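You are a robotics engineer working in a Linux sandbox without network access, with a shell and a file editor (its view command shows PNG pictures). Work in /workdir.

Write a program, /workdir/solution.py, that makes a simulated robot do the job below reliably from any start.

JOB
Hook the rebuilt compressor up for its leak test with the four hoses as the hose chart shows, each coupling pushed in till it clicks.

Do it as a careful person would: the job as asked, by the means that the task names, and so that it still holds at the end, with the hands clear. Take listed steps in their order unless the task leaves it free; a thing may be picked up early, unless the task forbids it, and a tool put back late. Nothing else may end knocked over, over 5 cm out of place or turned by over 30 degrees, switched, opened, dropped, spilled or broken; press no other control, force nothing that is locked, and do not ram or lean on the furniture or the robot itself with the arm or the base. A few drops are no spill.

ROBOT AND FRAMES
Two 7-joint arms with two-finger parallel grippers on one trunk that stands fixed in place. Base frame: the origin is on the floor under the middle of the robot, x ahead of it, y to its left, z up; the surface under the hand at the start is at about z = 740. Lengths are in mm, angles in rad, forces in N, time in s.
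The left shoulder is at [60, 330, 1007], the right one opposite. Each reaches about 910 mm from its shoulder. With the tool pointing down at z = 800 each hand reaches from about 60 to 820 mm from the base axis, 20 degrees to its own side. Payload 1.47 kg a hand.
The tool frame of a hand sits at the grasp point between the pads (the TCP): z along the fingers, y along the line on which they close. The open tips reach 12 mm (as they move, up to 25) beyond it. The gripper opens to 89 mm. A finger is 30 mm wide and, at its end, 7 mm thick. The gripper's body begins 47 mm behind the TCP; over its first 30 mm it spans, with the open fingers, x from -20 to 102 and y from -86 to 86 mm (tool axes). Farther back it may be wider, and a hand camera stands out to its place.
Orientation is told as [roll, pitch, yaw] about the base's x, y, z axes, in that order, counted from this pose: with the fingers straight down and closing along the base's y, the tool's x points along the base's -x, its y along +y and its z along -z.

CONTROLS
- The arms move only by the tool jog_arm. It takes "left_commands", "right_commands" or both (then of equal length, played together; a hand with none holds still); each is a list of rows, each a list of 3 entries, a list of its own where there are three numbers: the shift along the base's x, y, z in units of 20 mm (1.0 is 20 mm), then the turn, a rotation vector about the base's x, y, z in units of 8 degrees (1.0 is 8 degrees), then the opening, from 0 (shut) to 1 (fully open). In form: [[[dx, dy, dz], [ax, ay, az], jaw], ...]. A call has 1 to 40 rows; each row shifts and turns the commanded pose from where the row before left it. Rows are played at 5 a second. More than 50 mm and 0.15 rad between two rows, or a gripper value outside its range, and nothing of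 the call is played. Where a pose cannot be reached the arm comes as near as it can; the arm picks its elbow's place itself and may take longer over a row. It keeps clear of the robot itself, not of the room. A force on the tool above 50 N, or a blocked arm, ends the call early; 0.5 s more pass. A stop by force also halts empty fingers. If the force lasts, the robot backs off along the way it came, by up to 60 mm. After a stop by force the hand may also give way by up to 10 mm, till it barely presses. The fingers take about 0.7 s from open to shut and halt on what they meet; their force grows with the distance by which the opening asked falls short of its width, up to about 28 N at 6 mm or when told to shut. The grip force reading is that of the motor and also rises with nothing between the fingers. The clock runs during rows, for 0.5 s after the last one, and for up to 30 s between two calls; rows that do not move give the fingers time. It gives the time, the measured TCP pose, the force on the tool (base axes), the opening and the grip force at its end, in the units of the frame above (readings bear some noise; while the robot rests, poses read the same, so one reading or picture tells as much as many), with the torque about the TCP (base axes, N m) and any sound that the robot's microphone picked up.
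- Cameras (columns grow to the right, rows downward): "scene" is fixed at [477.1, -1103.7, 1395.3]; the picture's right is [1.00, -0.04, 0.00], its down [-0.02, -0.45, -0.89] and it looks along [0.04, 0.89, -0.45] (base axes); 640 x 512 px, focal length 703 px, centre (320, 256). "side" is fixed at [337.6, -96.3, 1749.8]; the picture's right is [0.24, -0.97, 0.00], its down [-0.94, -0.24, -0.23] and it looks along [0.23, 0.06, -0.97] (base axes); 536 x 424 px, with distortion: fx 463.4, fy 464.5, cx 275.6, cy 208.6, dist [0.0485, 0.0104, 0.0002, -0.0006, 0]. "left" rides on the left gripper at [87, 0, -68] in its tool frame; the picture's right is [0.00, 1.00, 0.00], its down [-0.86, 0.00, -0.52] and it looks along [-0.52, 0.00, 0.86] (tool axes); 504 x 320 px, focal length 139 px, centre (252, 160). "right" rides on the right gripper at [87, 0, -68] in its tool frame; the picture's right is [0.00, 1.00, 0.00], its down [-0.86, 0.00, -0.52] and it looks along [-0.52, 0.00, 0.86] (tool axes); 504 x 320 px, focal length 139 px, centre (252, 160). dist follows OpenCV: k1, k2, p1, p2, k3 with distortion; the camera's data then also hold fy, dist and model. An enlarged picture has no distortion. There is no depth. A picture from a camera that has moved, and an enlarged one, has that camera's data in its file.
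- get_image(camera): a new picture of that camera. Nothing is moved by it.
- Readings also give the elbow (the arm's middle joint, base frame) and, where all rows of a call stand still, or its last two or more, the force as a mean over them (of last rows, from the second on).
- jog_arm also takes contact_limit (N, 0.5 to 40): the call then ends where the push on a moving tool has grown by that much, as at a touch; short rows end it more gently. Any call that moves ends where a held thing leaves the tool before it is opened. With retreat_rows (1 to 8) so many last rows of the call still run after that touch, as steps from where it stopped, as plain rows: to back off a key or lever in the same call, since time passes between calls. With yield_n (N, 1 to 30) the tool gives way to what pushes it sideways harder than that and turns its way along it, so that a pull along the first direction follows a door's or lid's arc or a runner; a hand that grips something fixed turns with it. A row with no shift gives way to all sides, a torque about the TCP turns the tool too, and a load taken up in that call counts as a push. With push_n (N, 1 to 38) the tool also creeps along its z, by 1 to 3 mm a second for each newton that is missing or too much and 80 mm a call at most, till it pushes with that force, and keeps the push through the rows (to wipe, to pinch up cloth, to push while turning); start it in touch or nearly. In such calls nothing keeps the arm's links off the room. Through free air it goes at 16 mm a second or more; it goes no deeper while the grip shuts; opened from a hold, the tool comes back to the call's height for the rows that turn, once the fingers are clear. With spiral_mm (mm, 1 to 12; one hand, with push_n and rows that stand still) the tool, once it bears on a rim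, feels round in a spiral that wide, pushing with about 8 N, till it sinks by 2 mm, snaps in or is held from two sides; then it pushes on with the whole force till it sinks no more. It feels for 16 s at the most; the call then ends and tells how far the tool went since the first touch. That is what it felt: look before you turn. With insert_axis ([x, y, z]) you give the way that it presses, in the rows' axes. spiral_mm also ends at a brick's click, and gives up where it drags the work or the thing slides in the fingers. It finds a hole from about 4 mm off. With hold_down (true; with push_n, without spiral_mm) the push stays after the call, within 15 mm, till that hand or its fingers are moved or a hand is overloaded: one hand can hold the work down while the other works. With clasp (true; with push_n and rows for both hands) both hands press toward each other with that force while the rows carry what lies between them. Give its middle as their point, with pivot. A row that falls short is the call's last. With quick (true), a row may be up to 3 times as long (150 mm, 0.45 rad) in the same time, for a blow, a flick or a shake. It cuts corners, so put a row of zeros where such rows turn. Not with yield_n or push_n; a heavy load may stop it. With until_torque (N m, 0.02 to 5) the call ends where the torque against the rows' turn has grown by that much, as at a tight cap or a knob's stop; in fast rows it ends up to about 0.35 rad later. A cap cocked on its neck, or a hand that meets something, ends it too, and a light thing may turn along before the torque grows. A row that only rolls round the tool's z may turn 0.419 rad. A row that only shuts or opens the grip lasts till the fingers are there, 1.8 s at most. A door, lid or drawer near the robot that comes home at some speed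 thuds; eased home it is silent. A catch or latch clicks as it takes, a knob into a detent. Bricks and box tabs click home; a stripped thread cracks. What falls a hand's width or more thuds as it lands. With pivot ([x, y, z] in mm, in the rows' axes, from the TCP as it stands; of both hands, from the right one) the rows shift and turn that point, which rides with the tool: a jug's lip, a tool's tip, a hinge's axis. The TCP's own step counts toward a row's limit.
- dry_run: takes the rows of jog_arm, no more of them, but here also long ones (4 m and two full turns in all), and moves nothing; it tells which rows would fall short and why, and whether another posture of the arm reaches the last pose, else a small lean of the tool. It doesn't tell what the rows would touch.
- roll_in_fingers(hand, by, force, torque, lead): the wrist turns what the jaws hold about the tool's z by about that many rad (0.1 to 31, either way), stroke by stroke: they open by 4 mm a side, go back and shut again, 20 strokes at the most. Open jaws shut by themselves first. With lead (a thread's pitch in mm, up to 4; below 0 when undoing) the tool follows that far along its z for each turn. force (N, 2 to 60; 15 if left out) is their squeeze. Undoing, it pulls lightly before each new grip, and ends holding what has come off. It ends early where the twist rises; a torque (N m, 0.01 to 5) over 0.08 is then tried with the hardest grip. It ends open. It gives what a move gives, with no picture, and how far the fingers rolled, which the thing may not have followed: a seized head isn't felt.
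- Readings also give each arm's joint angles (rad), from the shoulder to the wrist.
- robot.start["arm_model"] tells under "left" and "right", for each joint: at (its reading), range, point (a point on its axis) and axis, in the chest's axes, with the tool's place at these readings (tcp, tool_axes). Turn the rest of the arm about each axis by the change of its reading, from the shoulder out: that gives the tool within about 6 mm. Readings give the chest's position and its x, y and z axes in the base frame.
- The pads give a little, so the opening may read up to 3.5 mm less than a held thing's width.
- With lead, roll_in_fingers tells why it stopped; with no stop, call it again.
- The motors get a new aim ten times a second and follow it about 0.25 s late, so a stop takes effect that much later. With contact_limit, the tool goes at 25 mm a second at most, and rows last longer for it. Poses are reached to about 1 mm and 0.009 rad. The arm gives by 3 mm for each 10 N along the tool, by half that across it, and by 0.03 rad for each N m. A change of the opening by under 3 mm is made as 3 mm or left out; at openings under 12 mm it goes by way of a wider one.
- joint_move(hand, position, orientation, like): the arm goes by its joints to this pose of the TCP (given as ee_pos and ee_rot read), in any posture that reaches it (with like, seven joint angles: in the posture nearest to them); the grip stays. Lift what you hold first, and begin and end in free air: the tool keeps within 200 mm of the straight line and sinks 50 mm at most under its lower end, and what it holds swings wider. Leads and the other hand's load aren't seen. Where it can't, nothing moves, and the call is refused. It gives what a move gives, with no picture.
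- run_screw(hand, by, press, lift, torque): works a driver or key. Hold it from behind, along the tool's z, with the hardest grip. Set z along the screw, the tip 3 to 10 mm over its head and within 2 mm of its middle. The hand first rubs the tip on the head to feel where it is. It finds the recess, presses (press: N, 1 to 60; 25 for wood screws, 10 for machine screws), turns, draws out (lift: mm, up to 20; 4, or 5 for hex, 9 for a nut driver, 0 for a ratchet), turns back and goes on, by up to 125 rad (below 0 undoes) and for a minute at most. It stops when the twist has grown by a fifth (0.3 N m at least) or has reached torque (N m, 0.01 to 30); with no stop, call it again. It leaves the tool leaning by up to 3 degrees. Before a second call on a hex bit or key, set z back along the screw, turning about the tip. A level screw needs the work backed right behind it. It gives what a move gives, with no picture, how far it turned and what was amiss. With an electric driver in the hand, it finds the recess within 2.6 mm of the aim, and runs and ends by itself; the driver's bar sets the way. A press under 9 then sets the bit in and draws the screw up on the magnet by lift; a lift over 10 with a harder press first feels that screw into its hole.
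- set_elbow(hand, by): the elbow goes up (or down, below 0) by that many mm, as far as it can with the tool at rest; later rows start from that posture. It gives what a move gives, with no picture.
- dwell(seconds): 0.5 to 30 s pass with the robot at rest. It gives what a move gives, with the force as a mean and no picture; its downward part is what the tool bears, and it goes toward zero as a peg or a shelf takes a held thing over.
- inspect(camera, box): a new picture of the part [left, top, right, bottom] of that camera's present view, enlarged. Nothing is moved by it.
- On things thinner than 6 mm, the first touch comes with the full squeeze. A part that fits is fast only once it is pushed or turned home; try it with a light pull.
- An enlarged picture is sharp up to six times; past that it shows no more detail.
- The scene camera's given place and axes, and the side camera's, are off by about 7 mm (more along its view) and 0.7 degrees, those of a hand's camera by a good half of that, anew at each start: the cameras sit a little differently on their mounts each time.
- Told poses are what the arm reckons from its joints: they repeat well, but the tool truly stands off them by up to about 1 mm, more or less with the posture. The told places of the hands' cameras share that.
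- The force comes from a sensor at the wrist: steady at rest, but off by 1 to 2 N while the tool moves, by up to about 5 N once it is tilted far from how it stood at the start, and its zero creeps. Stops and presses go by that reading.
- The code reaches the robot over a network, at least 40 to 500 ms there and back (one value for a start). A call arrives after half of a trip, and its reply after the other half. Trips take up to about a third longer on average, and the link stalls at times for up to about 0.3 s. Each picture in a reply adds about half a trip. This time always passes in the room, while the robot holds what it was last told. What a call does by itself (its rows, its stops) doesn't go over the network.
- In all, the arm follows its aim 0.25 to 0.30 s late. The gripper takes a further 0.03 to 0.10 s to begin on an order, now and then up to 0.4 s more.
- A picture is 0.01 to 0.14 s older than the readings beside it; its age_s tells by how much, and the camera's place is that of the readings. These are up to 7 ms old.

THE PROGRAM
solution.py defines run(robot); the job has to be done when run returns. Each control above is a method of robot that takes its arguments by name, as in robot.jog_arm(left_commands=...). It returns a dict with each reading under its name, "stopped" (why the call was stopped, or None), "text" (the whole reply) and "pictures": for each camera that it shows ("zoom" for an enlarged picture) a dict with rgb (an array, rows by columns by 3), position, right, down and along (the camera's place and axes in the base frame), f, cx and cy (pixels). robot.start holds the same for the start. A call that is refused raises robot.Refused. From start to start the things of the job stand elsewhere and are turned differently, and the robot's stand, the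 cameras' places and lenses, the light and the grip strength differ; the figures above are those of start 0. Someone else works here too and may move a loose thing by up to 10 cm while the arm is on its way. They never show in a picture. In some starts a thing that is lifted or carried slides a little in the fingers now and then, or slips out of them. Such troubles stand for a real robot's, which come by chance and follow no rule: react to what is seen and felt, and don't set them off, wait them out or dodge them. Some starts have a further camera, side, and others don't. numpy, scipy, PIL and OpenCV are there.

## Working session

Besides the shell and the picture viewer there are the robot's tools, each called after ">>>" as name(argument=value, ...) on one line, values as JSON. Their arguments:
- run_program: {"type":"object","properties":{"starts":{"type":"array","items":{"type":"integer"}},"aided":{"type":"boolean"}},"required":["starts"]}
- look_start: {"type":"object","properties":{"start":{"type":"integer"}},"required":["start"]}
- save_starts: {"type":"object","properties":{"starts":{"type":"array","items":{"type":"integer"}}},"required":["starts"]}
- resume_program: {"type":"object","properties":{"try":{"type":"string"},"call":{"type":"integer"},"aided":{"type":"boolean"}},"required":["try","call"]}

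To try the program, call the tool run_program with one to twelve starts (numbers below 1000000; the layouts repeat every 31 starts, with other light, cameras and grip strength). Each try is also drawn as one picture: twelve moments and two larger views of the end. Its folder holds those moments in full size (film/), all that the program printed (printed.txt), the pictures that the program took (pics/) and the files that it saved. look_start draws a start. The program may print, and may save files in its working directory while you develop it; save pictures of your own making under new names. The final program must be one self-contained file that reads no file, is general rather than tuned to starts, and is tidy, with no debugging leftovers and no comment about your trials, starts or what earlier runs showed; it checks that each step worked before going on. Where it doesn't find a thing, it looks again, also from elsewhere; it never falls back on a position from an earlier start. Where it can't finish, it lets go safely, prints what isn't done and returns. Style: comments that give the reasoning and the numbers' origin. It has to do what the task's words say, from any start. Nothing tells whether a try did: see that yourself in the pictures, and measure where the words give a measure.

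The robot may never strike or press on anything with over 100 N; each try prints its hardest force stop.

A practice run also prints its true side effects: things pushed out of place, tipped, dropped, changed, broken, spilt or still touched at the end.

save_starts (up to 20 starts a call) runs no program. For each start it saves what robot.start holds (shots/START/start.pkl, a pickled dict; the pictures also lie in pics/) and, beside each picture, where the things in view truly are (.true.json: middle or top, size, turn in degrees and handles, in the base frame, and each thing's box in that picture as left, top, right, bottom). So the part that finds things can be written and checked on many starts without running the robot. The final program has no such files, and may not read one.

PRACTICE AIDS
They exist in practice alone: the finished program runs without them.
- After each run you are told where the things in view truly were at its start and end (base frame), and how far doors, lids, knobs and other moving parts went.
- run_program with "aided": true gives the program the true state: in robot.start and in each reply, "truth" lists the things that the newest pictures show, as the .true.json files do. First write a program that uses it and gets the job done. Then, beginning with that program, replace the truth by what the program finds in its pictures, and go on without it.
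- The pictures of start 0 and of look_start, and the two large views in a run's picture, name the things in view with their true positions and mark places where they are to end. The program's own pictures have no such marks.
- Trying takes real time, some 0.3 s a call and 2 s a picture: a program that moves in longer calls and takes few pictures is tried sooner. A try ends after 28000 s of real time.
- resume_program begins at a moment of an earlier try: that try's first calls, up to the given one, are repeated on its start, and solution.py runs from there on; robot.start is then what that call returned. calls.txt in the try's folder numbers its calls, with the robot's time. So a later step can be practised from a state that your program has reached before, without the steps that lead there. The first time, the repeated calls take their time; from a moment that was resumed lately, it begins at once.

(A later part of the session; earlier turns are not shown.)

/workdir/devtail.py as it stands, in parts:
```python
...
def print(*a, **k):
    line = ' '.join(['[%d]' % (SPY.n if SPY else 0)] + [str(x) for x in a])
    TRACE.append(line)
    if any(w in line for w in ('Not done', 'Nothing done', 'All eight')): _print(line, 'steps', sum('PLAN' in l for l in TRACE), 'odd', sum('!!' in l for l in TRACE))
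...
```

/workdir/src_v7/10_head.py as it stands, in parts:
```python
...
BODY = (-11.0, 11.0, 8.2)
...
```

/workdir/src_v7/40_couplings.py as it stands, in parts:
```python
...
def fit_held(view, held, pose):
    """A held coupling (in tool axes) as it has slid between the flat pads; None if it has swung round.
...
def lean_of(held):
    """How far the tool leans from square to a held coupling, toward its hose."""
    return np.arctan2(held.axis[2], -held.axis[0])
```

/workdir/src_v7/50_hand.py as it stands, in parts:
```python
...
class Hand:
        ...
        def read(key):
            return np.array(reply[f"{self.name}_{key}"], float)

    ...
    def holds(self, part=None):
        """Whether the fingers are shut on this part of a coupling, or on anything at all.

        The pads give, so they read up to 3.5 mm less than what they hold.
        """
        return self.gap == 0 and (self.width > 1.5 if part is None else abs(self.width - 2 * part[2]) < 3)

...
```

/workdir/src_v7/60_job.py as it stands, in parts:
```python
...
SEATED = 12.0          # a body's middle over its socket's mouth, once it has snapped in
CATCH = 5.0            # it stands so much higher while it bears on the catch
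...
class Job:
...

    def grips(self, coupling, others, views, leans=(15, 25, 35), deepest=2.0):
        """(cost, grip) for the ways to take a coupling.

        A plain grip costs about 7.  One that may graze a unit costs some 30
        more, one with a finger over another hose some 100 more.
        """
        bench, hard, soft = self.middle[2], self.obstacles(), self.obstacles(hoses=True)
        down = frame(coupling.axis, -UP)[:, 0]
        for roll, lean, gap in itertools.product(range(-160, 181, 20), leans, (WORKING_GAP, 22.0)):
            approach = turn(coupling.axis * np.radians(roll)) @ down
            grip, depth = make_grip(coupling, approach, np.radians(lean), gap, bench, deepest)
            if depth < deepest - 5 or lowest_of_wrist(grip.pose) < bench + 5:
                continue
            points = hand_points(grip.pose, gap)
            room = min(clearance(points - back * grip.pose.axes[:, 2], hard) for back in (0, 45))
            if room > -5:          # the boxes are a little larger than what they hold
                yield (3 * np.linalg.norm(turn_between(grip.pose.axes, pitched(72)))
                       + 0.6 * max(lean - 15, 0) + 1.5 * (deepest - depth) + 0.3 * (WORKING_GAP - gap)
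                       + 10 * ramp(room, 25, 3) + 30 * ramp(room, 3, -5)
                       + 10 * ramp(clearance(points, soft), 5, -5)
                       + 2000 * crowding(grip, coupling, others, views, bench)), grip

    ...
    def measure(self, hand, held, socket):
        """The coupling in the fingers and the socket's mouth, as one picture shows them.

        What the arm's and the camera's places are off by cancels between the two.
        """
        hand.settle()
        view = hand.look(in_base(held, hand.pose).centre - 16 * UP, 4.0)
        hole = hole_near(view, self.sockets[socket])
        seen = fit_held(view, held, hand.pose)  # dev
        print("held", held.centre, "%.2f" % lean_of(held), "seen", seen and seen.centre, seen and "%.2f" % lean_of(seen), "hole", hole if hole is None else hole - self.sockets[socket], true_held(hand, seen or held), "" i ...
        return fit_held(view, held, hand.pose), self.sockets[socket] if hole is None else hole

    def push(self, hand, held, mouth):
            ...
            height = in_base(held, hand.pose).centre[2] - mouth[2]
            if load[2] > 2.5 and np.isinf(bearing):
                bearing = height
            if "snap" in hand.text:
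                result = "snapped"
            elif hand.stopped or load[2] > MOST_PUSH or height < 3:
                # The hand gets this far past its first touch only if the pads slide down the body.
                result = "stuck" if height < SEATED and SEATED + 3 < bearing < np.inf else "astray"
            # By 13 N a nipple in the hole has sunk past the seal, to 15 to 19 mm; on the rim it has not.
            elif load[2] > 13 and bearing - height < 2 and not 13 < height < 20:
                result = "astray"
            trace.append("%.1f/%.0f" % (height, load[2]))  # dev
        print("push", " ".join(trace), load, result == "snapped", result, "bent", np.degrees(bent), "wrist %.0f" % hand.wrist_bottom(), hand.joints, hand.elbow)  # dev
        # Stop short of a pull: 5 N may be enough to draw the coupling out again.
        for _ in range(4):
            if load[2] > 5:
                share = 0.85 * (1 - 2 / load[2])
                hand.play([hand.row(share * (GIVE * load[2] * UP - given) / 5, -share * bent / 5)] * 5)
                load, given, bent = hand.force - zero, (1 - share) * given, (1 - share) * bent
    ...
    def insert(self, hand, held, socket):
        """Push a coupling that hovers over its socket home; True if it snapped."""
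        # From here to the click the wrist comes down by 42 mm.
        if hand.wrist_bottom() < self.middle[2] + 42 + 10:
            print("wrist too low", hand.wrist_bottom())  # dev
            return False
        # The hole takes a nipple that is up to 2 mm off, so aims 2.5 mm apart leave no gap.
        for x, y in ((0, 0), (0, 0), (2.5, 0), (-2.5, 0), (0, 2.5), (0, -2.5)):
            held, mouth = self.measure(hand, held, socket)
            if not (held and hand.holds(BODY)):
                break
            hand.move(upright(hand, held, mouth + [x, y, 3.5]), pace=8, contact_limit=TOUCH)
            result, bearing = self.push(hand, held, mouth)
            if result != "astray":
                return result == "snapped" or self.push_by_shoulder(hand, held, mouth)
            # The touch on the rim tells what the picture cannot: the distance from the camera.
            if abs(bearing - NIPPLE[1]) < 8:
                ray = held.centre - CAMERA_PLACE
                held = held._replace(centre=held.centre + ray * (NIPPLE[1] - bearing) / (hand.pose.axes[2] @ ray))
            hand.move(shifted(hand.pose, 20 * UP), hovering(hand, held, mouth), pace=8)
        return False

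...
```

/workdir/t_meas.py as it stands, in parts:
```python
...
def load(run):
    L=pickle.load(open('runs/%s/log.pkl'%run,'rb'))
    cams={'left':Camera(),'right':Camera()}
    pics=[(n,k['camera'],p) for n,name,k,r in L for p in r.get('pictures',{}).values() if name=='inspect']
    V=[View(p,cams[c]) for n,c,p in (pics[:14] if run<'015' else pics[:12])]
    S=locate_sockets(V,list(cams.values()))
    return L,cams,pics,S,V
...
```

```bash
cd /workdir && python3 - <<'E'
p='src/60_job.py'; s=open(p).read()
s=s.replace("leans=(15, 25, 35)","leans=(12, 25, 35)")
s=s.replace("0.6 * max(lean - 15, 0)","0.5 * max(lean - 12, 0)")
s=s.replace('''            # By 13 N a nipple in the hole has sunk past the seal, to 15 to 19 mm; on the rim it has not.
            elif load[2] > 13 and bearing - height < 2 and not 13 < height < 20:
''','''            # By 13 N a nipple in the hole has sunk 4 mm, through the seal to the catch; on the rim it has not.
            elif load[2] > 13 and bearing - height < 2 and abs(height - SEATED - CATCH) > 1.5:
''')
s=s.replace('''        # The hole takes a nipple that is up to 2 mm off, so aims 2.5 mm apart leave no gap.
''','''        lean = lean_of(held)       # a sound grip keeps it to 0.1 rad
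        # The hole takes a nipple that is up to 2 mm off, so aims 2.5 mm apart leave no gap.
''')
s=s.replace("if not (held and hand.holds(BODY)):","if not (held and hand.holds(BODY) and abs(lean_of(held) - lean) < 0.15):")
s=s.replace('''        seen = fit_held(view, held, hand.pose)  # dev
''','''        seen = fit_held(view, held, hand.pose)
''').replace("return fit_held(view, held, hand.pose), self.sockets[socket]","return seen, self.sockets[socket]")
open(p,'w').write(s)
E
python3 - <<'E'
import glob,re,numpy as np
S=[]
for f in sorted(glob.glob('/workdir/runs/01[6-9]_*/trace.txt')+glob.glob('/workdir/runs/02[12]_*/trace.txt')):
    prev=''
    for l in open(f):
        m=re.match(r'\[(\d+)\] push (.*?) \[.*?\] (True|False)',l)
        if m and m[3]=='True':
            T=np.array([x.split('/') for x in m[2].split()],float)
            b=T[T[:,1]>2.5]; k=T[T[:,1]>13]
            if len(b) and len(k): S.append(('shoulder' in prev,b[0,0]-k[0,0],k[0,0]))
        prev=l
S=np.array(S); n=S[S[:,0]==0]; sh=S[S[:,0]==1]
print(len(n),np.sort(n[:,1])[:8].round(1),len(sh),sh[:,2].min(),sh[:,2].max())
E
./build.sh dev
```

```text
495 [3.5 3.7 3.8 3.9 3.9 3.9 3.9 3.9] 30 16.4 17.2
1426 solution.py
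```

```bash
cd /workdir && ls && wc -l solution.py src/*.py && diff -r src src_v7 | head -80
```

```text
__pycache__
base.py
build.sh
cal011.pkl
calls.py
col0.py
dbg.py
devtail.py
joints.py
kin.py
lib.py
mk_resume.py
mont.py
obs0.pkl
odd.py
pics
pics.py
plans.pkl
post.py
runs
shots
show.sh
sock0.py
sock1.py
solution.py
src
src_v1
src_v2
src_v3
src_v4
src_v5
src_v6
src_v7
start0
stats.py
sw.pkl
sw5.pkl
t_aim.py
t_box.py
t_cal.py
t_chart.py
t_chart2.py
t_col.py
t_coup.py
t_dbg.py
t_grip.py
t_held.py
t_held2.py
t_held3.py
t_held4.py
t_hole.py
t_home.py
t_home2.py
t_home3.py
t_home4.py
t_ik.py
t_ik2.py
t_lean.py
t_link.py
t_meas.py
t_null.py
t_plan.py
t_room.py
t_self.py
t_show.py
t_sock.py
t_sw.py
t_sw10.py
t_sw11.py
t_sw12.py
t_sw2.py
t_sw3.py
t_sw4.py
t_sw5.py
t_sw6.py
t_sw7.py
t_sw8.py
t_sw9.py
t_tip.py
t_tug.py
t_wrist.py
t_yaw.py
t_zoom.py
tile.py
tr.py
view
wrist.pkl
x_resume.py
x_shoulder.py
  1426 solution.py
    73 src/10_head.py
   102 src/20_view.py
   108 src/30_sockets.py
    22 src/35_chart.py
   191 src/40_couplings.py
   210 src/50_hand.py
   157 src/55_grasps.py
   513 src/60_job.py
  2802 total
diff -r src/60_job.py src_v7/60_job.py
141c141
<     def grips(self, coupling, others, views, leans=(12, 25, 35), deepest=2.0):
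---
>     def grips(self, coupling, others, views, leans=(15, 25, 35), deepest=2.0):
158c158
<                        + 0.5 * max(lean - 12, 0) + 1.5 * (deepest - depth) + 0.3 * (WORKING_GAP - gap)
---
>                        + 0.6 * max(lean - 15, 0) + 1.5 * (deepest - depth) + 0.3 * (WORKING_GAP - gap)
349c349
<         seen = fit_held(view, held, hand.pose)
---
>         seen = fit_held(view, held, hand.pose)  # dev
351c351
<         return seen, self.sockets[socket] if hole is None else hole
---
>         return fit_held(view, held, hand.pose), self.sockets[socket] if hole is None else hole
376,377c376,377
<             # By 13 N a nipple in the hole has sunk 4 mm, through the seal to the catch; on the rim it has not.
<             elif load[2] > 13 and bearing - height < 2 and abs(height - SEATED - CATCH) > 1.5:
---
>             # By 13 N a nipple in the hole has sunk past the seal, to 15 to 19 mm; on the rim it has not.
>             elif load[2] > 13 and bearing - height < 2 and not 13 < height < 20:
416d415
<         lean = lean_of(held)       # a sound grip keeps it to 0.1 rad
420c419
<             if not (held and hand.holds(BODY) and abs(lean_of(held) - lean) < 0.15):
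---
>             if not (held and hand.holds(BODY)):
```

>>> run_program(starts=[130,151,153,124,125,126,127,128,131,134,136,137], aided=true)

```text
start 130: the program ran to its end; ended at 1264 s after 558 calls; force stops 0; side effects: none; picture: runs/023_start130/film.png
truly, at the start (base frame, mm): green hose middle [565.0, 115.0, 745.0]; green coupling middle [542.0, -96.0, 748.0], turned 13.0 degrees; green coupling middle [600.0, 324.0, 748.0], turned -166.0 degrees; yellow hose middle [484.0, 44.0, 747.0]; yellow coupling middle [484.0, -223.0, 748.0], turned -88.0 degrees; yellow coupling middle [503.0, 311.0, 748.0], turned -164.0 degrees; blue hose middle [620.0, 43.0, 764.0]; blue coupling middle [694.0, 258.0, 841.0], turned -91.0 degrees; blue coupling middle [578.0, -197.0, 748.0], turned -7.0 degrees; red hose middle [476.0, -97.0, 745.0]; red coupling middle [544.0, 151.0, 748.0], turned -173.0 degrees; red coupling middle [428.0, -350.0, 748.0], turned 21.0 degrees; sight glass middle [525.0, 425.0, 758.0], turned -90.0 degrees; high-side valve middle [585.0, 425.0, 766.0], turned -90.0 degrees; high-side gauge middle [660.0, 425.0, 792.0], turned -90.0 degrees
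truly, at the end (base frame, mm): green hose middle [680.0, 118.0, 924.0]; green coupling middle [675.0, 75.0, 804.0], turned -172.0 degrees; green coupling middle [674.0, 170.0, 823.0], turned -79.0 degrees; yellow hose middle [683.0, 149.0, 956.0]; yellow coupling middle [675.0, 25.0, 804.0], turned 178.0 degrees; yellow coupling middle [675.0, 285.0, 856.0], turned -36.0 degrees; blue hose middle [676.0, -133.0, 965.0]; blue coupling middle [674.0, -25.0, 804.0], turned -138.0 degrees; blue coupling middle [675.0, -275.0, 902.0], turned 160.0 degrees; red hose middle [691.0, -188.0, 970.0]; red coupling middle [675.0, -75.0, 804.0], turned -179.0 degrees; red coupling middle [675.0, -324.0, 902.0], turned 16.0 degrees; sight glass middle [525.0, 425.0, 758.0], turned -90.0 degrees; high-side valve middle [585.0, 425.0, 766.0], turned -90.0 degrees; high-side handwheel middle [490.0, 535.0, 748.0], turned 90.0 degrees; high-side gauge middle [660.0, 425.0, 792.0], turned -90.0 degrees
[558] All eight couplings have clicked in. steps 11 odd 0

start 151: the program ran to its end; ended at 1412 s after 566 calls; force stops 0; side effects: none; picture: runs/023_start151/film.png
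truly, at the start (base frame, mm): green hose middle [619.0, 99.0, 764.0]; green coupling middle [666.0, -107.0, 772.0], turned 3.0 degrees; green coupling middle [576.0, 306.0, 748.0], turned 13.0 degrees; yellow hose middle [499.0, 95.0, 745.0]; yellow coupling middle [547.0, -168.0, 748.0], turned 33.0 degrees; yellow coupling middle [450.0, 358.0, 748.0], turned -137.0 degrees; blue hose middle [619.0, -1.0, 745.0]; blue coupling middle [608.0, 246.0, 748.0], turned -154.0 degrees; blue coupling middle [626.0, -249.0, 748.0], turned 26.0 degrees; red hose middle [457.0, 24.0, 745.0]; red coupling middle [448.0, 281.0, 748.0], turned -152.0 degrees; red coupling middle [466.0, -233.0, 748.0], turned 21.0 degrees; sight glass middle [525.0, 475.0, 758.0], turned -90.0 degrees; high-side valve middle [585.0, 475.0, 766.0], turned -90.0 degrees; high-side gauge middle [660.0, 475.0, 792.0], turned -90.0 degrees
truly, at the end (base frame, mm): green hose middle [683.0, 164.0, 925.0]; green coupling middle [675.0, 125.0, 805.0], turned -155.0 degrees; green coupling middle [675.0, 221.0, 823.0], turned 139.0 degrees; yellow hose middle [680.0, 197.0, 956.0]; yellow coupling middle [675.0, 75.0, 804.0], turned 179.0 degrees; yellow coupling middle [675.0, 335.0, 856.0], turned -34.0 degrees; blue hose middle [684.0, -89.0, 965.0]; blue coupling middle [675.0, 25.0, 804.0], turned -176.0 degrees; blue coupling middle [675.0, -226.0, 902.0], turned 69.0 degrees; red hose middle [688.0, -137.0, 970.0]; red coupling middle [675.0, -25.0, 804.0], turned -180.0 degrees; red coupling middle [675.0, -274.0, 902.0], turned 64.0 degrees; sight glass middle [525.0, 475.0, 758.0], turned -90.0 degrees; high-side valve middle [585.0, 475.0, 766.0], turned -90.0 degrees; high-side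 gauge middle [660.0, 475.0, 792.0], turned -90.0 degrees; high-side handwheel middle [490.0, 585.0, 748.0], turned 90.0 degrees
[566] All eight couplings have clicked in. steps 12 odd 1

start 153: the program ran to its end; ended at 1601 s after 593 calls; force stops 0; side effects: lk red hose is still touched; picture: runs/023_start153/film.png
truly, at the start (base frame, mm): green hose middle [655.0, -282.0, 845.0]; green coupling middle [766.0, -446.0, 842.0], turned -65.0 degrees; green coupling middle [535.0, -135.0, 761.0], turned 126.0 degrees; yellow hose middle [431.0, 49.0, 745.0]; yellow coupling middle [379.0, -213.0, 748.0], turned 4.0 degrees; yellow coupling middle [485.0, 311.0, 748.0], turned -169.0 degrees; blue hose middle [555.0, -50.0, 749.0]; blue coupling middle [580.0, 191.0, 748.0], turned -177.0 degrees; blue coupling middle [458.0, -273.0, 748.0], turned 147.0 degrees; red hose middle [531.0, -163.0, 745.0]; red coupling middle [517.0, 93.0, 748.0], turned -169.0 degrees; red coupling middle [562.0, -418.0, 748.0], turned 25.0 degrees; sight glass middle [525.0, 375.0, 758.0], turned -90.0 degrees; high-side valve middle [585.0, 375.0, 766.0], turned -90.0 degrees; high-side gauge middle [660.0, 375.0, 792.0], turned -90.0 degrees
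truly, at the end (base frame, mm): green hose middle [764.0, -255.0, 897.0]; green coupling middle [776.0, -427.0, 816.0], turned 41.0 degrees; green coupling middle [715.0, -95.0, 829.0], turned -20.0 degrees; yellow hose middle [684.0, 99.0, 956.0]; yellow coupling middle [675.0, -25.0, 804.0], turned 176.0 degrees; yellow coupling middle [675.0, 235.0, 856.0], turned -65.0 degrees; blue hose middle [721.0, -199.0, 928.0]; blue coupling middle [675.0, -75.0, 804.0], turned -43.0 degrees; blue coupling middle [675.0, -326.0, 902.0], turned -20.0 degrees; red hose middle [630.0, -249.0, 961.0]; red coupling middle [675.0, -126.0, 805.0], turned 169.0 degrees; red coupling middle [675.0, -373.0, 902.0], turned 94.0 degrees; sight glass middle [525.0, 375.0, 758.0], turned -90.0 degrees; high-side handwheel middle [490.0, 485.0, 748.0], turned 90.0 degrees; high-side valve middle [585.0, 375.0, 766.0], turned -90.0 degrees; high-side gauge middle [660.0, 375.0, 792.0], turned -90.0 degrees
[593] Not done: green hose at N2, green hose at GAS steps 9 odd 18

start 124: the program ran to its end; ended at 1072 s after 481 calls; force stops 0; side effects: none; picture: runs/023_start124/film.png
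truly, at the start (base frame, mm): green hose middle [541.0, 84.0, 745.0]; green coupling middle [549.0, -128.0, 748.0], turned 16.0 degrees; green coupling middle [534.0, 297.0, 748.0], turned -164.0 degrees; yellow hose middle [446.0, -28.0, 745.0]; yellow coupling middle [431.0, -295.0, 748.0], turned 13.0 degrees; yellow coupling middle [461.0, 240.0, 748.0], turned -162.0 degrees; blue hose middle [584.0, 45.0, 745.0]; blue coupling middle [605.0, 292.0, 748.0], turned -167.0 degrees; blue coupling middle [564.0, -202.0, 748.0], turned 9.0 degrees; red hose middle [496.0, -68.0, 745.0]; red coupling middle [508.0, 189.0, 748.0], turned -165.0 degrees; red coupling middle [484.0, -325.0, 748.0], turned 12.0 degrees
truly, at the end (base frame, mm): green hose middle [675.0, 114.0, 924.0]; green coupling middle [675.0, 75.0, 804.0], turned 94.0 degrees; green coupling middle [675.0, 170.0, 823.0], turned -165.0 degrees; yellow hose middle [683.0, 149.0, 956.0]; yellow coupling middle [675.0, 25.0, 804.0], turned 179.0 degrees; yellow coupling middle [675.0, 285.0, 856.0], turned -60.0 degrees; blue hose middle [685.0, -139.0, 964.0]; blue coupling middle [675.0, -25.0, 804.0], turned -179.0 degrees; blue coupling middle [675.0, -276.0, 902.0], turned 79.0 degrees; red hose middle [687.0, -187.0, 970.0]; red coupling middle [675.0, -75.0, 804.0], turned -179.0 degrees; red coupling middle [675.0, -324.0, 902.0], turned 60.0 degrees; sight glass middle [525.0, 425.0, 758.0], turned -90.0 degrees; high-side valve middle [585.0, 425.0, 766.0], turned -90.0 degrees; high-side handwheel middle [490.0, 535.0, 748.0], turned 90.0 degrees; high-side gauge middle [660.0, 425.0, 792.0], turned -90.0 degrees
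[481] All eight couplings have clicked in. steps 9 odd 0

start 125: the program ran to its end; ended at 942 s after 453 calls; force stops 0; side effects: none; picture: runs/023_start125/film.png
truly, at the start (base frame, mm): green hose middle [561.0, 25.0, 745.0]; green coupling middle [575.0, -187.0, 748.0], turned 28.0 degrees; green coupling middle [546.0, 237.0, 748.0], turned -155.0 degrees; yellow hose middle [453.0, 77.0, 745.0]; yellow coupling middle [400.0, -183.0, 748.0], turned -4.0 degrees; yellow coupling middle [462.0, 343.0, 748.0], turned -153.0 degrees; blue hose middle [589.0, -82.0, 745.0]; blue coupling middle [585.0, 165.0, 748.0], turned -162.0 degrees; blue coupling middle [593.0, -330.0, 748.0], turned 13.0 degrees; red hose middle [485.0, -94.0, 745.0]; red coupling middle [506.0, 163.0, 748.0], turned -172.0 degrees; red coupling middle [464.0, -350.0, 748.0], turned 5.0 degrees
truly, at the end (base frame, mm): green hose middle [675.0, 114.0, 924.0]; green coupling middle [675.0, 75.0, 804.0], turned 86.0 degrees; green coupling middle [675.0, 171.0, 823.0], turned -164.0 degrees; yellow hose middle [683.0, 149.0, 956.0]; yellow coupling middle [675.0, 25.0, 804.0], turned 179.0 degrees; yellow coupling middle [675.0, 285.0, 856.0], turned -63.0 degrees; blue hose middle [690.0, -140.0, 964.0]; blue coupling middle [675.0, -25.0, 804.0], turned -179.0 degrees; blue coupling middle [675.0, -276.0, 902.0], turned 54.0 degrees; red hose middle [683.0, -186.0, 971.0]; red coupling middle [675.0, -75.0, 804.0], turned -180.0 degrees; red coupling middle [675.0, -324.0, 902.0], turned 33.0 degrees; sight glass middle [525.0, 425.0, 758.0], turned -90.0 degrees; high-side valve middle [585.0, 425.0, 766.0], turned -90.0 degrees; high-side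 handwheel middle [490.0, 535.0, 748.0], turned 90.0 degrees; high-side gauge middle [660.0, 425.0, 792.0], turned -90.0 degrees
[453] All eight couplings have clicked in. steps 8 odd 0

start 126: the program ran to its end; ended at 1046 s after 472 calls; force stops 0; side effects: none; picture: runs/023_start126/film.png
truly, at the start (base frame, mm): green hose middle [537.0, 222.0, 748.0]; green coupling middle [592.0, 16.0, 749.0], turned -158.0 degrees; green coupling middle [499.0, 430.0, 748.0], turned -173.0 degrees; yellow hose middle [555.0, 196.0, 745.0]; yellow coupling middle [534.0, -70.0, 748.0], turned 25.0 degrees; yellow coupling middle [556.0, 463.0, 748.0], turned -134.0 degrees; blue hose middle [607.0, 134.0, 745.0]; blue coupling middle [602.0, 382.0, 748.0], turned -156.0 degrees; blue coupling middle [613.0, -113.0, 748.0], turned 23.0 degrees; red hose middle [506.0, 21.0, 745.0]; red coupling middle [490.0, 278.0, 748.0], turned -145.0 degrees; red coupling middle [513.0, -236.0, 748.0], turned 20.0 degrees; sight glass middle [525.0, 525.0, 758.0], turned -90.0 degrees
truly, at the end (base frame, mm): green hose middle [674.0, 217.0, 924.0]; green coupling middle [675.0, 175.0, 804.0], turned 65.0 degrees; green coupling middle [675.0, 271.0, 823.0], turned -115.0 degrees; yellow hose middle [686.0, 249.0, 956.0]; yellow coupling middle [675.0, 125.0, 804.0], turned -170.0 degrees; yellow coupling middle [675.0, 385.0, 856.0], turned -67.0 degrees; blue hose middle [685.0, -39.0, 965.0]; blue coupling middle [675.0, 75.0, 804.0], turned -172.0 degrees; blue coupling middle [675.0, -176.0, 902.0], turned 83.0 degrees; red hose middle [687.0, -88.0, 970.0]; red coupling middle [675.0, 25.0, 804.0], turned -176.0 degrees; red coupling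 middle [675.0, -224.0, 902.0], turned 63.0 degrees; sight glass middle [525.0, 525.0, 758.0], turned -90.0 degrees; high-side valve middle [585.0, 525.0, 766.0], turned -90.0 degrees; high-side gauge middle [660.0, 525.0, 792.0], turned -90.0 degrees; suction cap middle [505.0, -580.0, 748.0], turned 90.0 degrees
[472] All eight couplings have clicked in. steps 9 odd 0

start 127: the program ran to its end; ended at 1058 s after 449 calls; force stops 0; side effects: none; picture: runs/023_start127/film.png
truly, at the start (base frame, mm): green hose middle [510.0, 240.0, 749.0]; green coupling middle [368.0, 86.0, 748.0], turned 132.0 degrees; green coupling middle [612.0, 424.0, 748.0], turned 157.0 degrees; yellow hose middle [520.0, 156.0, 745.0]; yellow coupling middle [561.0, -107.0, 748.0], turned 15.0 degrees; yellow coupling middle [458.0, 416.0, 748.0], turned -138.0 degrees; blue hose middle [586.0, 23.0, 745.0]; blue coupling middle [605.0, 270.0, 748.0], turned -161.0 degrees; blue coupling middle [567.0, -223.0, 748.0], turned 14.0 degrees; red hose middle [490.0, 183.0, 748.0]; red coupling middle [553.0, 430.0, 748.0], turned -22.0 degrees; red coupling middle [481.0, -72.0, 748.0], turned 3.0 degrees
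truly, at the end (base frame, mm): green hose middle [680.0, 216.0, 924.0]; green coupling middle [675.0, 175.0, 804.0], turned -164.0 degrees; green coupling middle [675.0, 270.0, 823.0], turned -119.0 degrees; yellow hose middle [685.0, 249.0, 956.0]; yellow coupling middle [675.0, 125.0, 804.0], turned -169.0 degrees; yellow coupling middle [675.0, 385.0, 856.0], turned -50.0 degrees; blue hose middle [690.0, -40.0, 964.0]; blue coupling middle [675.0, 75.0, 804.0], turned -171.0 degrees; blue coupling middle [675.0, -176.0, 902.0], turned 65.0 degrees; red hose middle [683.0, -89.0, 971.0]; red coupling middle [675.0, 25.0, 804.0], turned 140.0 degrees; red coupling middle [675.0, -224.0, 902.0], turned 80.0 degrees; sight glass middle [525.0, 525.0, 758.0], turned -90.0 degrees; high-side valve middle [585.0, 525.0, 766.0], turned -90.0 degrees; high-side gauge middle [660.0, 525.0, 792.0], turned -90.0 degrees; suction cap middle [505.0, -580.0, 748.0], turned 90.0 degrees
[449] All eight couplings have clicked in. steps 8 odd 0

start 128: the program ran to its end; ended at 1235 s after 518 calls; force stops 0; side effects: none; picture: runs/023_start128/film.png
truly, at the start (base frame, mm): green hose middle [605.0, 137.0, 749.0]; green coupling middle [632.0, -74.0, 749.0], turned -79.0 degrees; green coupling middle [605.0, 348.0, 748.0], turned -172.0 degrees; yellow hose middle [470.0, 57.0, 745.0]; yellow coupling middle [466.0, -211.0, 748.0], turned 15.0 degrees; yellow coupling middle [474.0, 324.0, 748.0], turned -159.0 degrees; blue hose middle [609.0, -27.0, 745.0]; blue coupling middle [609.0, 221.0, 748.0], turned -165.0 degrees; blue coupling middle [607.0, -274.0, 748.0], turned -3.0 degrees; red hose middle [551.0, -90.0, 745.0]; red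 coupling middle [510.0, 164.0, 748.0], turned -155.0 degrees; red coupling middle [609.0, -341.0, 748.0], turned 37.0 degrees; sight glass middle [525.0, 475.0, 758.0], turned -90.0 degrees; high-side valve middle [585.0, 475.0, 766.0], turned -90.0 degrees; high-side gauge middle [660.0, 475.0, 792.0], turned -90.0 degrees
truly, at the end (base frame, mm): green hose middle [678.0, 164.0, 924.0]; green coupling middle [675.0, 125.0, 804.0], turned 141.0 degrees; green coupling middle [675.0, 220.0, 823.0], turned -160.0 degrees; yellow hose middle [684.0, 198.0, 956.0]; yellow coupling middle [675.0, 75.0, 804.0], turned 180.0 degrees; yellow coupling middle [675.0, 335.0, 856.0], turned -59.0 degrees; blue hose middle [688.0, -89.0, 964.0]; blue coupling middle [675.0, 25.0, 804.0], turned -176.0 degrees; blue coupling middle [675.0, -225.0, 902.0], turned 66.0 degrees; red hose middle [682.0, -136.0, 971.0]; red coupling middle [675.0, -25.0, 804.0], turned -179.0 degrees; red coupling middle [675.0, -274.0, 902.0], turned 69.0 degrees; sight glass middle [525.0, 475.0, 758.0], turned -90.0 degrees; high-side valve middle [585.0, 475.0, 766.0], turned -90.0 degrees; high-side gauge middle [660.0, 475.0, 792.0], turned -90.0 degrees; high-side handwheel middle [490.0, 585.0, 748.0], turned 90.0 degrees
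[518] All eight couplings have clicked in. steps 11 odd 0

start 131: the program ran to its end; ended at 1172 s after 490 calls; force stops 0; side effects: none; picture: runs/023_start131/film.png
truly, at the start (base frame, mm): green hose middle [630.0, 147.0, 745.0]; green coupling middle [611.0, -65.0, 748.0], turned 15.0 degrees; green coupling middle [651.0, 358.0, 748.0], turned -158.0 degrees; yellow hose middle [500.0, 144.0, 745.0]; yellow coupling middle [464.0, -121.0, 748.0], turned 8.0 degrees; yellow coupling middle [537.0, 409.0, 748.0], turned -166.0 degrees; blue hose middle [631.0, 190.0, 747.0]; blue coupling middle [559.0, 427.0, 748.0], turned -160.0 degrees; blue coupling middle [688.0, -51.0, 748.0], turned -165.0 degrees; red hose middle [515.0, 42.0, 745.0]; red coupling middle [560.0, 296.0, 748.0], turned -157.0 degrees; red coupling middle [463.0, -210.0, 748.0], turned 8.0 degrees; sight glass middle [575.0, 525.0, 758.0], turned -90.0 degrees; high-side valve middle [635.0, 525.0, 766.0], turned -90.0 degrees; high-side gauge middle [710.0, 525.0, 792.0], turned -90.0 degrees; high-side handwheel middle [540.0, 635.0, 748.0], turned 90.0 degrees
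truly, at the end (base frame, mm): green hose middle [730.0, 216.0, 924.0]; green coupling middle [725.0, 175.0, 804.0], turned -163.0 degrees; green coupling middle [725.0, 270.0, 823.0], turned -122.0 degrees; yellow hose middle [736.0, 249.0, 956.0]; yellow coupling middle [725.0, 125.0, 804.0], turned -168.0 degrees; yellow coupling middle [725.0, 385.0, 856.0], turned -79.0 degrees; blue hose middle [733.0, -36.0, 963.0]; blue coupling middle [725.0, 75.0, 804.0], turned -80.0 degrees; blue coupling middle [725.0, -176.0, 902.0], turned -44.0 degrees; red hose middle [739.0, -87.0, 970.0]; red coupling middle [725.0, 25.0, 804.0], turned -174.0 degrees; red coupling middle [725.0, -224.0, 902.0], turned 34.0 degrees; sight glass middle [575.0, 525.0, 758.0], turned -90.0 degrees; suction cap middle [555.0, -580.0, 748.0], turned 90.0 degrees; high-side valve middle [635.0, 525.0, 766.0], turned -90.0 degrees; high-side gauge middle [710.0, 525.0, 792.0], turned -90.0 degrees
[490] All eight couplings have clicked in. steps 9 odd 0

start 134: the program ran to its end; ended at 1111 s after 508 calls; force stops 0; side effects: none; picture: runs/023_start134/film.png
truly, at the start (base frame, mm): green hose middle [575.0, 129.0, 745.0]; green coupling middle [574.0, -83.0, 748.0], turned 32.0 degrees; green coupling middle [579.0, 342.0, 748.0], turned -95.0 degrees; yellow hose middle [524.0, 154.0, 745.0]; yellow coupling middle [535.0, -111.0, 748.0], turned 7.0 degrees; yellow coupling middle [475.0, 416.0, 748.0], turned -141.0 degrees; blue hose middle [597.0, -59.0, 745.0]; blue coupling middle [586.0, 188.0, 748.0], turned -151.0 degrees; blue coupling middle [607.0, -307.0, 748.0], turned 25.0 degrees; red hose middle [478.0, 61.0, 747.0]; red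 coupling middle [579.0, 293.0, 758.0], turned -57.0 degrees; red coupling middle [449.0, -190.0, 748.0], turned 22.0 degrees; sight glass middle [525.0, 425.0, 758.0], turned -90.0 degrees; high-side valve middle [585.0, 425.0, 766.0], turned -90.0 degrees; high-side gauge middle [660.0, 425.0, 792.0], turned -90.0 degrees
truly, at the end (base frame, mm): green hose middle [681.0, 117.0, 924.0]; green coupling middle [675.0, 75.0, 804.0], turned -172.0 degrees; green coupling middle [675.0, 170.0, 823.0], turned -113.0 degrees; yellow hose middle [683.0, 148.0, 956.0]; yellow coupling middle [675.0, 25.0, 804.0], turned 179.0 degrees; yellow coupling middle [675.0, 285.0, 856.0], turned -69.0 degrees; blue hose middle [686.0, -139.0, 964.0]; blue coupling middle [675.0, -25.0, 804.0], turned -180.0 degrees; blue coupling middle [675.0, -276.0, 902.0], turned 64.0 degrees; red hose middle [692.0, -185.0, 969.0]; red coupling middle [675.0, -75.0, 804.0], turned -134.0 degrees; red coupling middle [675.0, -324.0, 902.0], turned -27.0 degrees; sight glass middle [525.0, 425.0, 758.0], turned -90.0 degrees; high-side valve middle [585.0, 425.0, 766.0], turned -90.0 degrees; high-side handwheel middle [490.0, 535.0, 748.0], turned 90.0 degrees; high-side gauge middle [660.0, 425.0, 792.0], turned -90.0 degrees
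[508] All eight couplings have clicked in. steps 10 odd 0

start 136: the program ran to its end; ended at 1550 s after 686 calls; force stops 0; side effects: none; picture: runs/023_start136/film.png
truly, at the start (base frame, mm): green hose middle [603.0, 55.0, 745.0]; green coupling middle [613.0, -158.0, 748.0], turned 18.0 degrees; green coupling middle [591.0, 267.0, 748.0], turned -165.0 degrees; yellow hose middle [462.0, 184.0, 745.0]; yellow coupling middle [468.0, -84.0, 748.0], turned 17.0 degrees; yellow coupling middle [457.0, 451.0, 748.0], turned -157.0 degrees; blue hose middle [546.0, 89.0, 745.0]; blue coupling middle [536.0, 334.0, 748.0], turned -138.0 degrees; blue coupling middle [501.0, -152.0, 748.0], turned -5.0 degrees; red hose middle [565.0, -42.0, 747.0]; red coupling middle [519.0, 211.0, 748.0], turned 56.0 degrees; red coupling middle [610.0, -296.0, 748.0], turned 36.0 degrees; sight glass middle [525.0, 475.0, 758.0], turned -90.0 degrees; high-side valve middle [585.0, 475.0, 766.0], turned -90.0 degrees; high-side gauge middle [660.0, 475.0, 792.0], turned -90.0 degrees
truly, at the end (base frame, mm): green hose middle [672.0, 168.0, 924.0]; green coupling middle [674.0, 125.0, 804.0], turned 23.0 degrees; green coupling middle [676.0, 221.0, 824.0], turned -158.0 degrees; yellow hose middle [686.0, 199.0, 956.0]; yellow coupling middle [675.0, 75.0, 804.0], turned -173.0 degrees; yellow coupling middle [675.0, 335.0, 856.0], turned -62.0 degrees; blue hose middle [688.0, -87.0, 965.0]; blue coupling middle [675.0, 25.0, 804.0], turned -176.0 degrees; blue coupling middle [675.0, -225.0, 902.0], turned 115.0 degrees; red hose middle [680.0, -131.0, 970.0]; red coupling middle [675.0, -25.0, 804.0], turned -48.0 degrees; red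 coupling middle [675.0, -274.0, 902.0], turned -28.0 degrees; sight glass middle [525.0, 475.0, 758.0], turned -90.0 degrees; high-side valve middle [585.0, 475.0, 766.0], turned -90.0 degrees; high-side gauge middle [660.0, 475.0, 792.0], turned -90.0 degrees; high-side handwheel middle [490.0, 585.0, 748.0], turned 90.0 degrees
[686] All eight couplings have clicked in. steps 14 odd 2

start 137: the program ran to its end; ended at 1102 s after 445 calls; force stops 0; side effects: none; picture: runs/023_start137/film.png
truly, at the start (base frame, mm): green hose middle [549.0, 85.0, 745.0]; green coupling middle [537.0, -127.0, 748.0], turned 13.0 degrees; green coupling middle [550.0, 297.0, 748.0], turned -158.0 degrees; yellow hose middle [452.0, 158.0, 745.0]; yellow coupling middle [451.0, -109.0, 748.0], turned 16.0 degrees; yellow coupling middle [453.0, 426.0, 748.0], turned -159.0 degrees; blue hose middle [583.0, -31.0, 745.0]; blue coupling middle [607.0, 215.0, 748.0], turned -158.0 degrees; blue coupling middle [556.0, -277.0, 748.0], turned 16.0 degrees; red hose middle [513.0, 51.0, 745.0]; red coupling middle [498.0, 308.0, 748.0], turned -156.0 degrees; red coupling middle [528.0, -206.0, 748.0], turned 23.0 degrees; sight glass middle [525.0, 475.0, 758.0], turned -90.0 degrees; high-side valve middle [585.0, 475.0, 766.0], turned -90.0 degrees; high-side gauge middle [660.0, 475.0, 792.0], turned -90.0 degrees
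truly, at the end (base frame, mm): green hose middle [678.0, 163.0, 924.0]; green coupling middle [675.0, 125.0, 804.0], turned 130.0 degrees; green coupling middle [675.0, 220.0, 823.0], turned -161.0 degrees; yellow hose middle [684.0, 199.0, 956.0]; yellow coupling middle [675.0, 75.0, 804.0], turned 180.0 degrees; yellow coupling middle [675.0, 335.0, 856.0], turned -61.0 degrees; blue hose middle [686.0, -89.0, 965.0]; blue coupling middle [675.0, 25.0, 804.0], turned -176.0 degrees; blue coupling middle [675.0, -226.0, 902.0], turned 61.0 degrees; red hose middle [688.0, -137.0, 970.0]; red coupling middle [675.0, -25.0, 804.0], turned -180.0 degrees; red coupling middle [675.0, -274.0, 902.0], turned 64.0 degrees; sight glass middle [525.0, 475.0, 758.0], turned -90.0 degrees; high-side valve middle [585.0, 475.0, 766.0], turned -90.0 degrees; high-side gauge middle [660.0, 475.0, 792.0], turned -90.0 degrees; high-side handwheel middle [490.0, 585.0, 748.0], turned 90.0 degrees
[445] All eight couplings have clicked in. steps 8 odd 0
```

```bash
cd /workdir && python3 stats.py 023 2>&1 | tail -30; cat runs/023_start153/trace.txt | cut -c1-200 | head -120
```

```text
neg runs/023_start130 [397] pu [0.28, 0.66, 0.02, 2.24, 0.69, -1.17, -0.17]
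023_start136 [120] out of reach right GAS 30
023_start136 [123] out of reach right GAS 32
023_start136 [126] out of reach right GAS 34
023_start136 [129] out of reach right GAS 35
023_start136 [160] out of reach right GAS 44
023_start136 [163] out of reach right GAS 46
023_start136 [166] out of reach right GAS 49
023_start136 [169] out of reach right GAS 50
023_start151 [73] out of reach left GAS 66
snap [15.0, 18.0, 23.0, 28.7, 39.0]
wrist [808.0, 816.0, 842.5, 916.7, 932.0]
eased [[0.2, 0.6, 1.9, 3.6, 5.9], [0.9, 2.6, 3.5, 4.8, 5.0]]
herr [[-3.3, -1.0, -0.3, 0.6, 1.7], [-2.8, -1.1, 0.1, 0.7, 1.1], [-3.1, -0.8, 0.7, 1.7, 6.2]]
low [935.9, 966.9, 984.5, 987.0, 988.9]
q5 [-3.0, -2.9, -2.8, -2.6, 0.7]
[1] go left [-0.02  0.02  0.    0.    0.02 -0.02 -0.02] [ -69.9  545.9 1165.2]
[4] tips [[-4.56 -9.71]
 [ 3.28 -9.1 ]]
[6] go right [-0.05  0.04  0.01  0.    0.04 -0.04 -0.03] [ -74.  -539.9 1170. ]
[9] tips [[5.16 2.75]
 [4.1  2.73]]
[30] go left [-0.03  0.02  0.01  0.    0.02 -0.02 -0.01] [ -69.8  544.8 1167.1]
[50] go right [-0.05  0.03  0.01  0.01  0.04 -0.04 -0.03] [ -74.1 -540.8 1169.1]
[50] {'INLET': [675.5, 234.9, 843.1], 'GAS': [675.6, 24.8, 790.8], 'VAC': [675.6, -25.3, 791.2], 'LOW': [675.5, -75.3, 791.4], 'HIGH': [675.6, -125.1, 791.6], 'S': [675.5, -325.6, 890.3], 'D': [675.6,
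[50] mounts [(array([0.04, 2.78, 5.76]), array([ 0.12, -0.03, -0.51])), (array([-0.79, -0.82, -0.1 ]), array([-0.11, -0.04,  0.16]))]
[55] go left [-0.03  0.03  0.01  0.    0.02 -0.02 -0.02] [ -69.1  544.  1167.9]
[55] {'yellow': ['INLET', 'VAC'], 'green': ['N2', 'GAS'], 'blue': ['LOW', 'S'], 'red': ['HIGH', 'D']}
[55] =====
[63] go left [-0.02  0.02  0.01  0.    0.02 -0.02 -0.01] [ -70.  545. 1167.]
[71] go right [-0.05  0.04  0.01  0.01  0.04 -0.05 -0.03] [ -73.9 -538.9 1171. ]
[71] loose [('yellow', [380.0, -214.0, 746.0], [-0.2, -1.0, 0.1]), ('yellow', [485.0, 312.0, 747.0], [0.2, 1.0, 0.0]), ('green', [536.0, -135.0, 758.0], [-0.6, 0.6, -0.5]), ('blue', [581.0, 191.0, 747
[71]    yellow VAC 84 [95, 97]
[71]    yellow VAC 84 []
[71]    yellow VAC 84 []
[71]    yellow INLET 92 [101, 102]
[71]    yellow INLET 92 [132, 132, 134]
[71]    yellow INLET 92 []
[71]    green N2 56 [172, 173, 175]
[71]    green N2 56 []
[71]    green N2 56 []
[71]    blue LOW 93 [107, 108]
[71]    blue LOW 93 [137, 137, 139]
[71]    blue LOW 93 [146, 147, 147]
[71]    blue S 130 [136, 137]
[71]    blue S 130 []
[71]    blue S 130 []
[71]    red D 134 [140, 142]
[71]    red D 134 []
[71]    red D 134 [180, 180, 181]
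[71]    red HIGH 98 [107, 109]
[71]    red HIGH 98 []
[71]    red HIGH 98 []
[72] go right [-0.08  0.08  0.01  0.01  0.04 -0.06 -0.07] [ 218.8 -484.  1206. ]
[73] PLAN right yellow VAC Grip 95
[79] pick right [-0.01 -0.07 -1.  ] 0.21 28.0 [-0.5  -0.22  2.48] [-0.2  -0.98 -0.02] [0.05 0.06] ERR [ 0.64 -0.37  0.6 ] tilt 88/90
[79] flat -0.9 ERR [ 0.43 -1.41 -0.28] tilt 88/90
[81] width 16.4 [-0.6 -0.1  3.6] [0.47 0.62 0.66] depth 1.8
[84] score 1.76 slide 0.2 tip -0.03 doubt 0.41
[84] held [-7.22 -0.   21.62] 0.21 seen [-7.08 -0.   21.76] 0.18 hole [0.13 0.75 0.  ] ERR [ 0.2   0.58 -1.21] tilt 1/1 
[96] push 24.1/0 21.4/2 20.2/5 19.5/8 16.7/8 16.4/10 15.9/14 15.2/18 14.7/21 10.3/19 [-2.4 -2.  19. ] True snapped bent [-0.3   1.57 -0.08] wrist 813 [ 2.78 -1.39 -1.98  2.01 -2.93  1.58  2.03] [ 350.
[98] eased [-0.1  -0.03 10.36] [-2.6 -1.6  2.9] [ 0.    0.   -0.11]
[102] go right [-0.05  0.04  0.01  0.01  0.04 -0.04 -0.03] [ -73.8 -539.9 1170.1]
[102] =====
[110] go left [-0.02  0.03  0.   -0.    0.02 -0.02 -0.01] [ -69.  545. 1167.]
[118] go right [-0.05  0.04  0.01  0.    0.04 -0.04 -0.03] [ -73.1 -539.  1172.2]
[118] loose [('yellow', [488.0, 339.0, 751.0], [-0.4, 0.8, -0.4]), ('green', [535.0, -135.0, 758.0], [-0.6, 0.6, -0.5]), ('blue', [459.0, -274.0, 747.0], [-0.5, -0.8, -0.1]), ('red', [562.0, -418.0, 7
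[118]    yellow INLET 0 [19, 25, 26]
[118]    yellow INLET 0 [43, 43, 44]
[118]    yellow INLET 0 [50, 51, 52]
[118]    green N2 56 [175, 176, 179]
[118]    green N2 56 []
[118]    green N2 56 []
[118]    blue S 133 [238, 240]
[118]    blue S 133 []
[118]    blue S 133 []
[118]    red D 134 [140, 142, 148]
[118]    red D 134 []
[118]    red D 134 [180, 180, 181]
[118]    red HIGH 98 [107, 109]
[118]    red HIGH 98 []
[118]    red HIGH 98 []
[119] go left [-0.02  0.01  0.01  0.    0.01 -0.02 -0.01] [   4.9  586.9 1146. ]
[120] PLAN left yellow INLET Grip 19
[126] pick left [ 0.49 -0.18 -0.85] 0.21 22.0 [-1.22 -1.33  1.38] [-0.44  0.8  -0.41] [0.08 0.09] ERR [-0.34 -1.22 -0.26] tilt 66/67
[128] width 16.8 [0.  0.2 0.1] [0.33 0.09 0.59] depth 2.0
[131] score 1.88 slide 0.4 tip -0.01 doubt 0.41
[131] held [-6.86  0.   21.09] 0.21 seen [-6.59  0.   21.38] 0.20 hole [-0.42 -0.75  0.  ] ERR [-0.64 -1.7  -0.23] tilt 0/1 
[144] push 23.9/-0 22.4/3 21.6/6 20.9/10 18.0/9 17.8/14 17.0/17 16.4/21 16.2/25 15.8/28 11.1/26 [-0.4  0.6 25.5] True snapped bent [-0.25  2.59 -0.18] wrist 871 [ 2.31 -1.23 -1.87  2.31 -2.81  1.65  2
[146] eased [-0.25 -0.33 11.  ] [ 1.3 -1.7  3. ] [0.14 0.23 0.09]
[150] go left [-0.03  0.02  0.01  0.    0.02 -0.02 -0.02] [ -70.1  544.6 1166. ]
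[150] =====
[158] go left [-0.03  0.02  0.01  0.    0.02 -0.02 -0.01] [ -69.9  545.  1165.9]
[166] go right [-0.05  0.04  0.01  0.    0.05 -0.04 -0.03] [ -74.1 -540.  1171. ]
[166] loose [('green', [535.0, -135.0, 759.0], [-0.6, 0.6, -0.5]), ('blue', [580.0, 191.0, 747.0], [-0.1, 1.0, -0.0]), ('blue', [459.0, -274.0, 747.0], [-0.5, -0.8, -0.1]), ('red', [563.0, -418.0, 749
[166]    green N2 56 [171, 173, 175]
[166]    green N2 56 []
[166]    green N2 56 []
[166]    blue LOW 93 [107, 108]
[166]    blue LOW 93 [137, 137, 139]
[166]    blue LOW 93 [146, 147, 147]
[166]    blue S 130 [135, 137]
[166]    blue S 130 []
[166]    blue S 130 []
[166]    red D 134 [140, 142]
[166]    red D 134 []
[166]    red D 134 [180, 180, 181]
[166]    red HIGH 98 [107, 109]
[166]    red HIGH 98 []
[166]    red HIGH 98 []
[167] go left [-0.02  0.06 -0.03  0.    0.05 -0.05 -0.02] [ 258.1  436.1 1203. ]
[168] PLAN left blue LOW Grip 107
[174] pick left [ 0. -0. -1.] 0.21 28.0 [-1.18 -1.24  1.69] [-0.07  1.    0.03] [0.05 0.06] ERR [-0.73 -1.84  0.86] tilt 91/92
[174] flat -1.2 ERR [-0.8  -0.65 -0.31] tilt 91/92
[176] width 16.4 [ 0.  -0.2  0.1] [0.44 0.02 1.23] depth 0.9
[179] score 2.44 slide -0.6 tip -0.02 doubt 0.41
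[179] held [-6.05  0.   23.  ] 0.21 seen [-6.47  0.   22.57] 0.19 hole [-1.18 -0.87  0.  ] ERR [-0.56 -1.35 -0.57] tilt 1/0 
[191] push 24.5/0 22.0/2 20.2/4 18.2/5 16.8/7 16.2/10 15.6/14 15.0/17 14.5/19 10.4/18 [-0.7  0.2 17.6] True snapped bent [ 0.61  1.68 -0.18] wrist 817 [ 3.06 -1.39 -2.01  1.76 -2.83  1.51  2.03] [ 355
[193] eased [ 0.13 -0.14 10.41] [ 0.8 -2.3  2.9] [0.09 0.12 0.28]
[197] go left [-0.02  0.02  0.    0.    0.02 -0.02 -0.02] [ -68.8  545.8 1166.1]
[197] =====
[205] go left [-0.02  0.02  0.01  0.    0.02 -0.02 -0.02] [ -69.9  544.9 1166.9]
[213] go right [-0.05  0.04  0.01  0.    0.04 -0.05 -0.04] [ -73.1 -539.9 1171. ]
[213] loose [('green', [519.0, -157.0, 753.0], [-0.6, 0.5, -0.6]), ('blue', [459.0, -316.0, 748.0], [-1.0, -0.2, -0.2]), ('red', [563.0, -418.0, 749.0], [0.1, -1.0, 0.0]), ('red', [518.0, 94.0, 747.0]
[213]    green N2 58 [162, 164, 169]
[213]    green N2 58 []
[213]    green N2 58 []
[213]    blue S 0 [4, 6, 10]
[213]    blue S 0 []
[213]    blue S 0 []
[213]    red D 134 [140, 142]
[213]    red D 134 []
[213]    red D 134 [180, 181, 181]
[213]    red HIGH 98 [106, 108]
[213]    red HIGH 98 []
[213]    red HIGH 98 []
```

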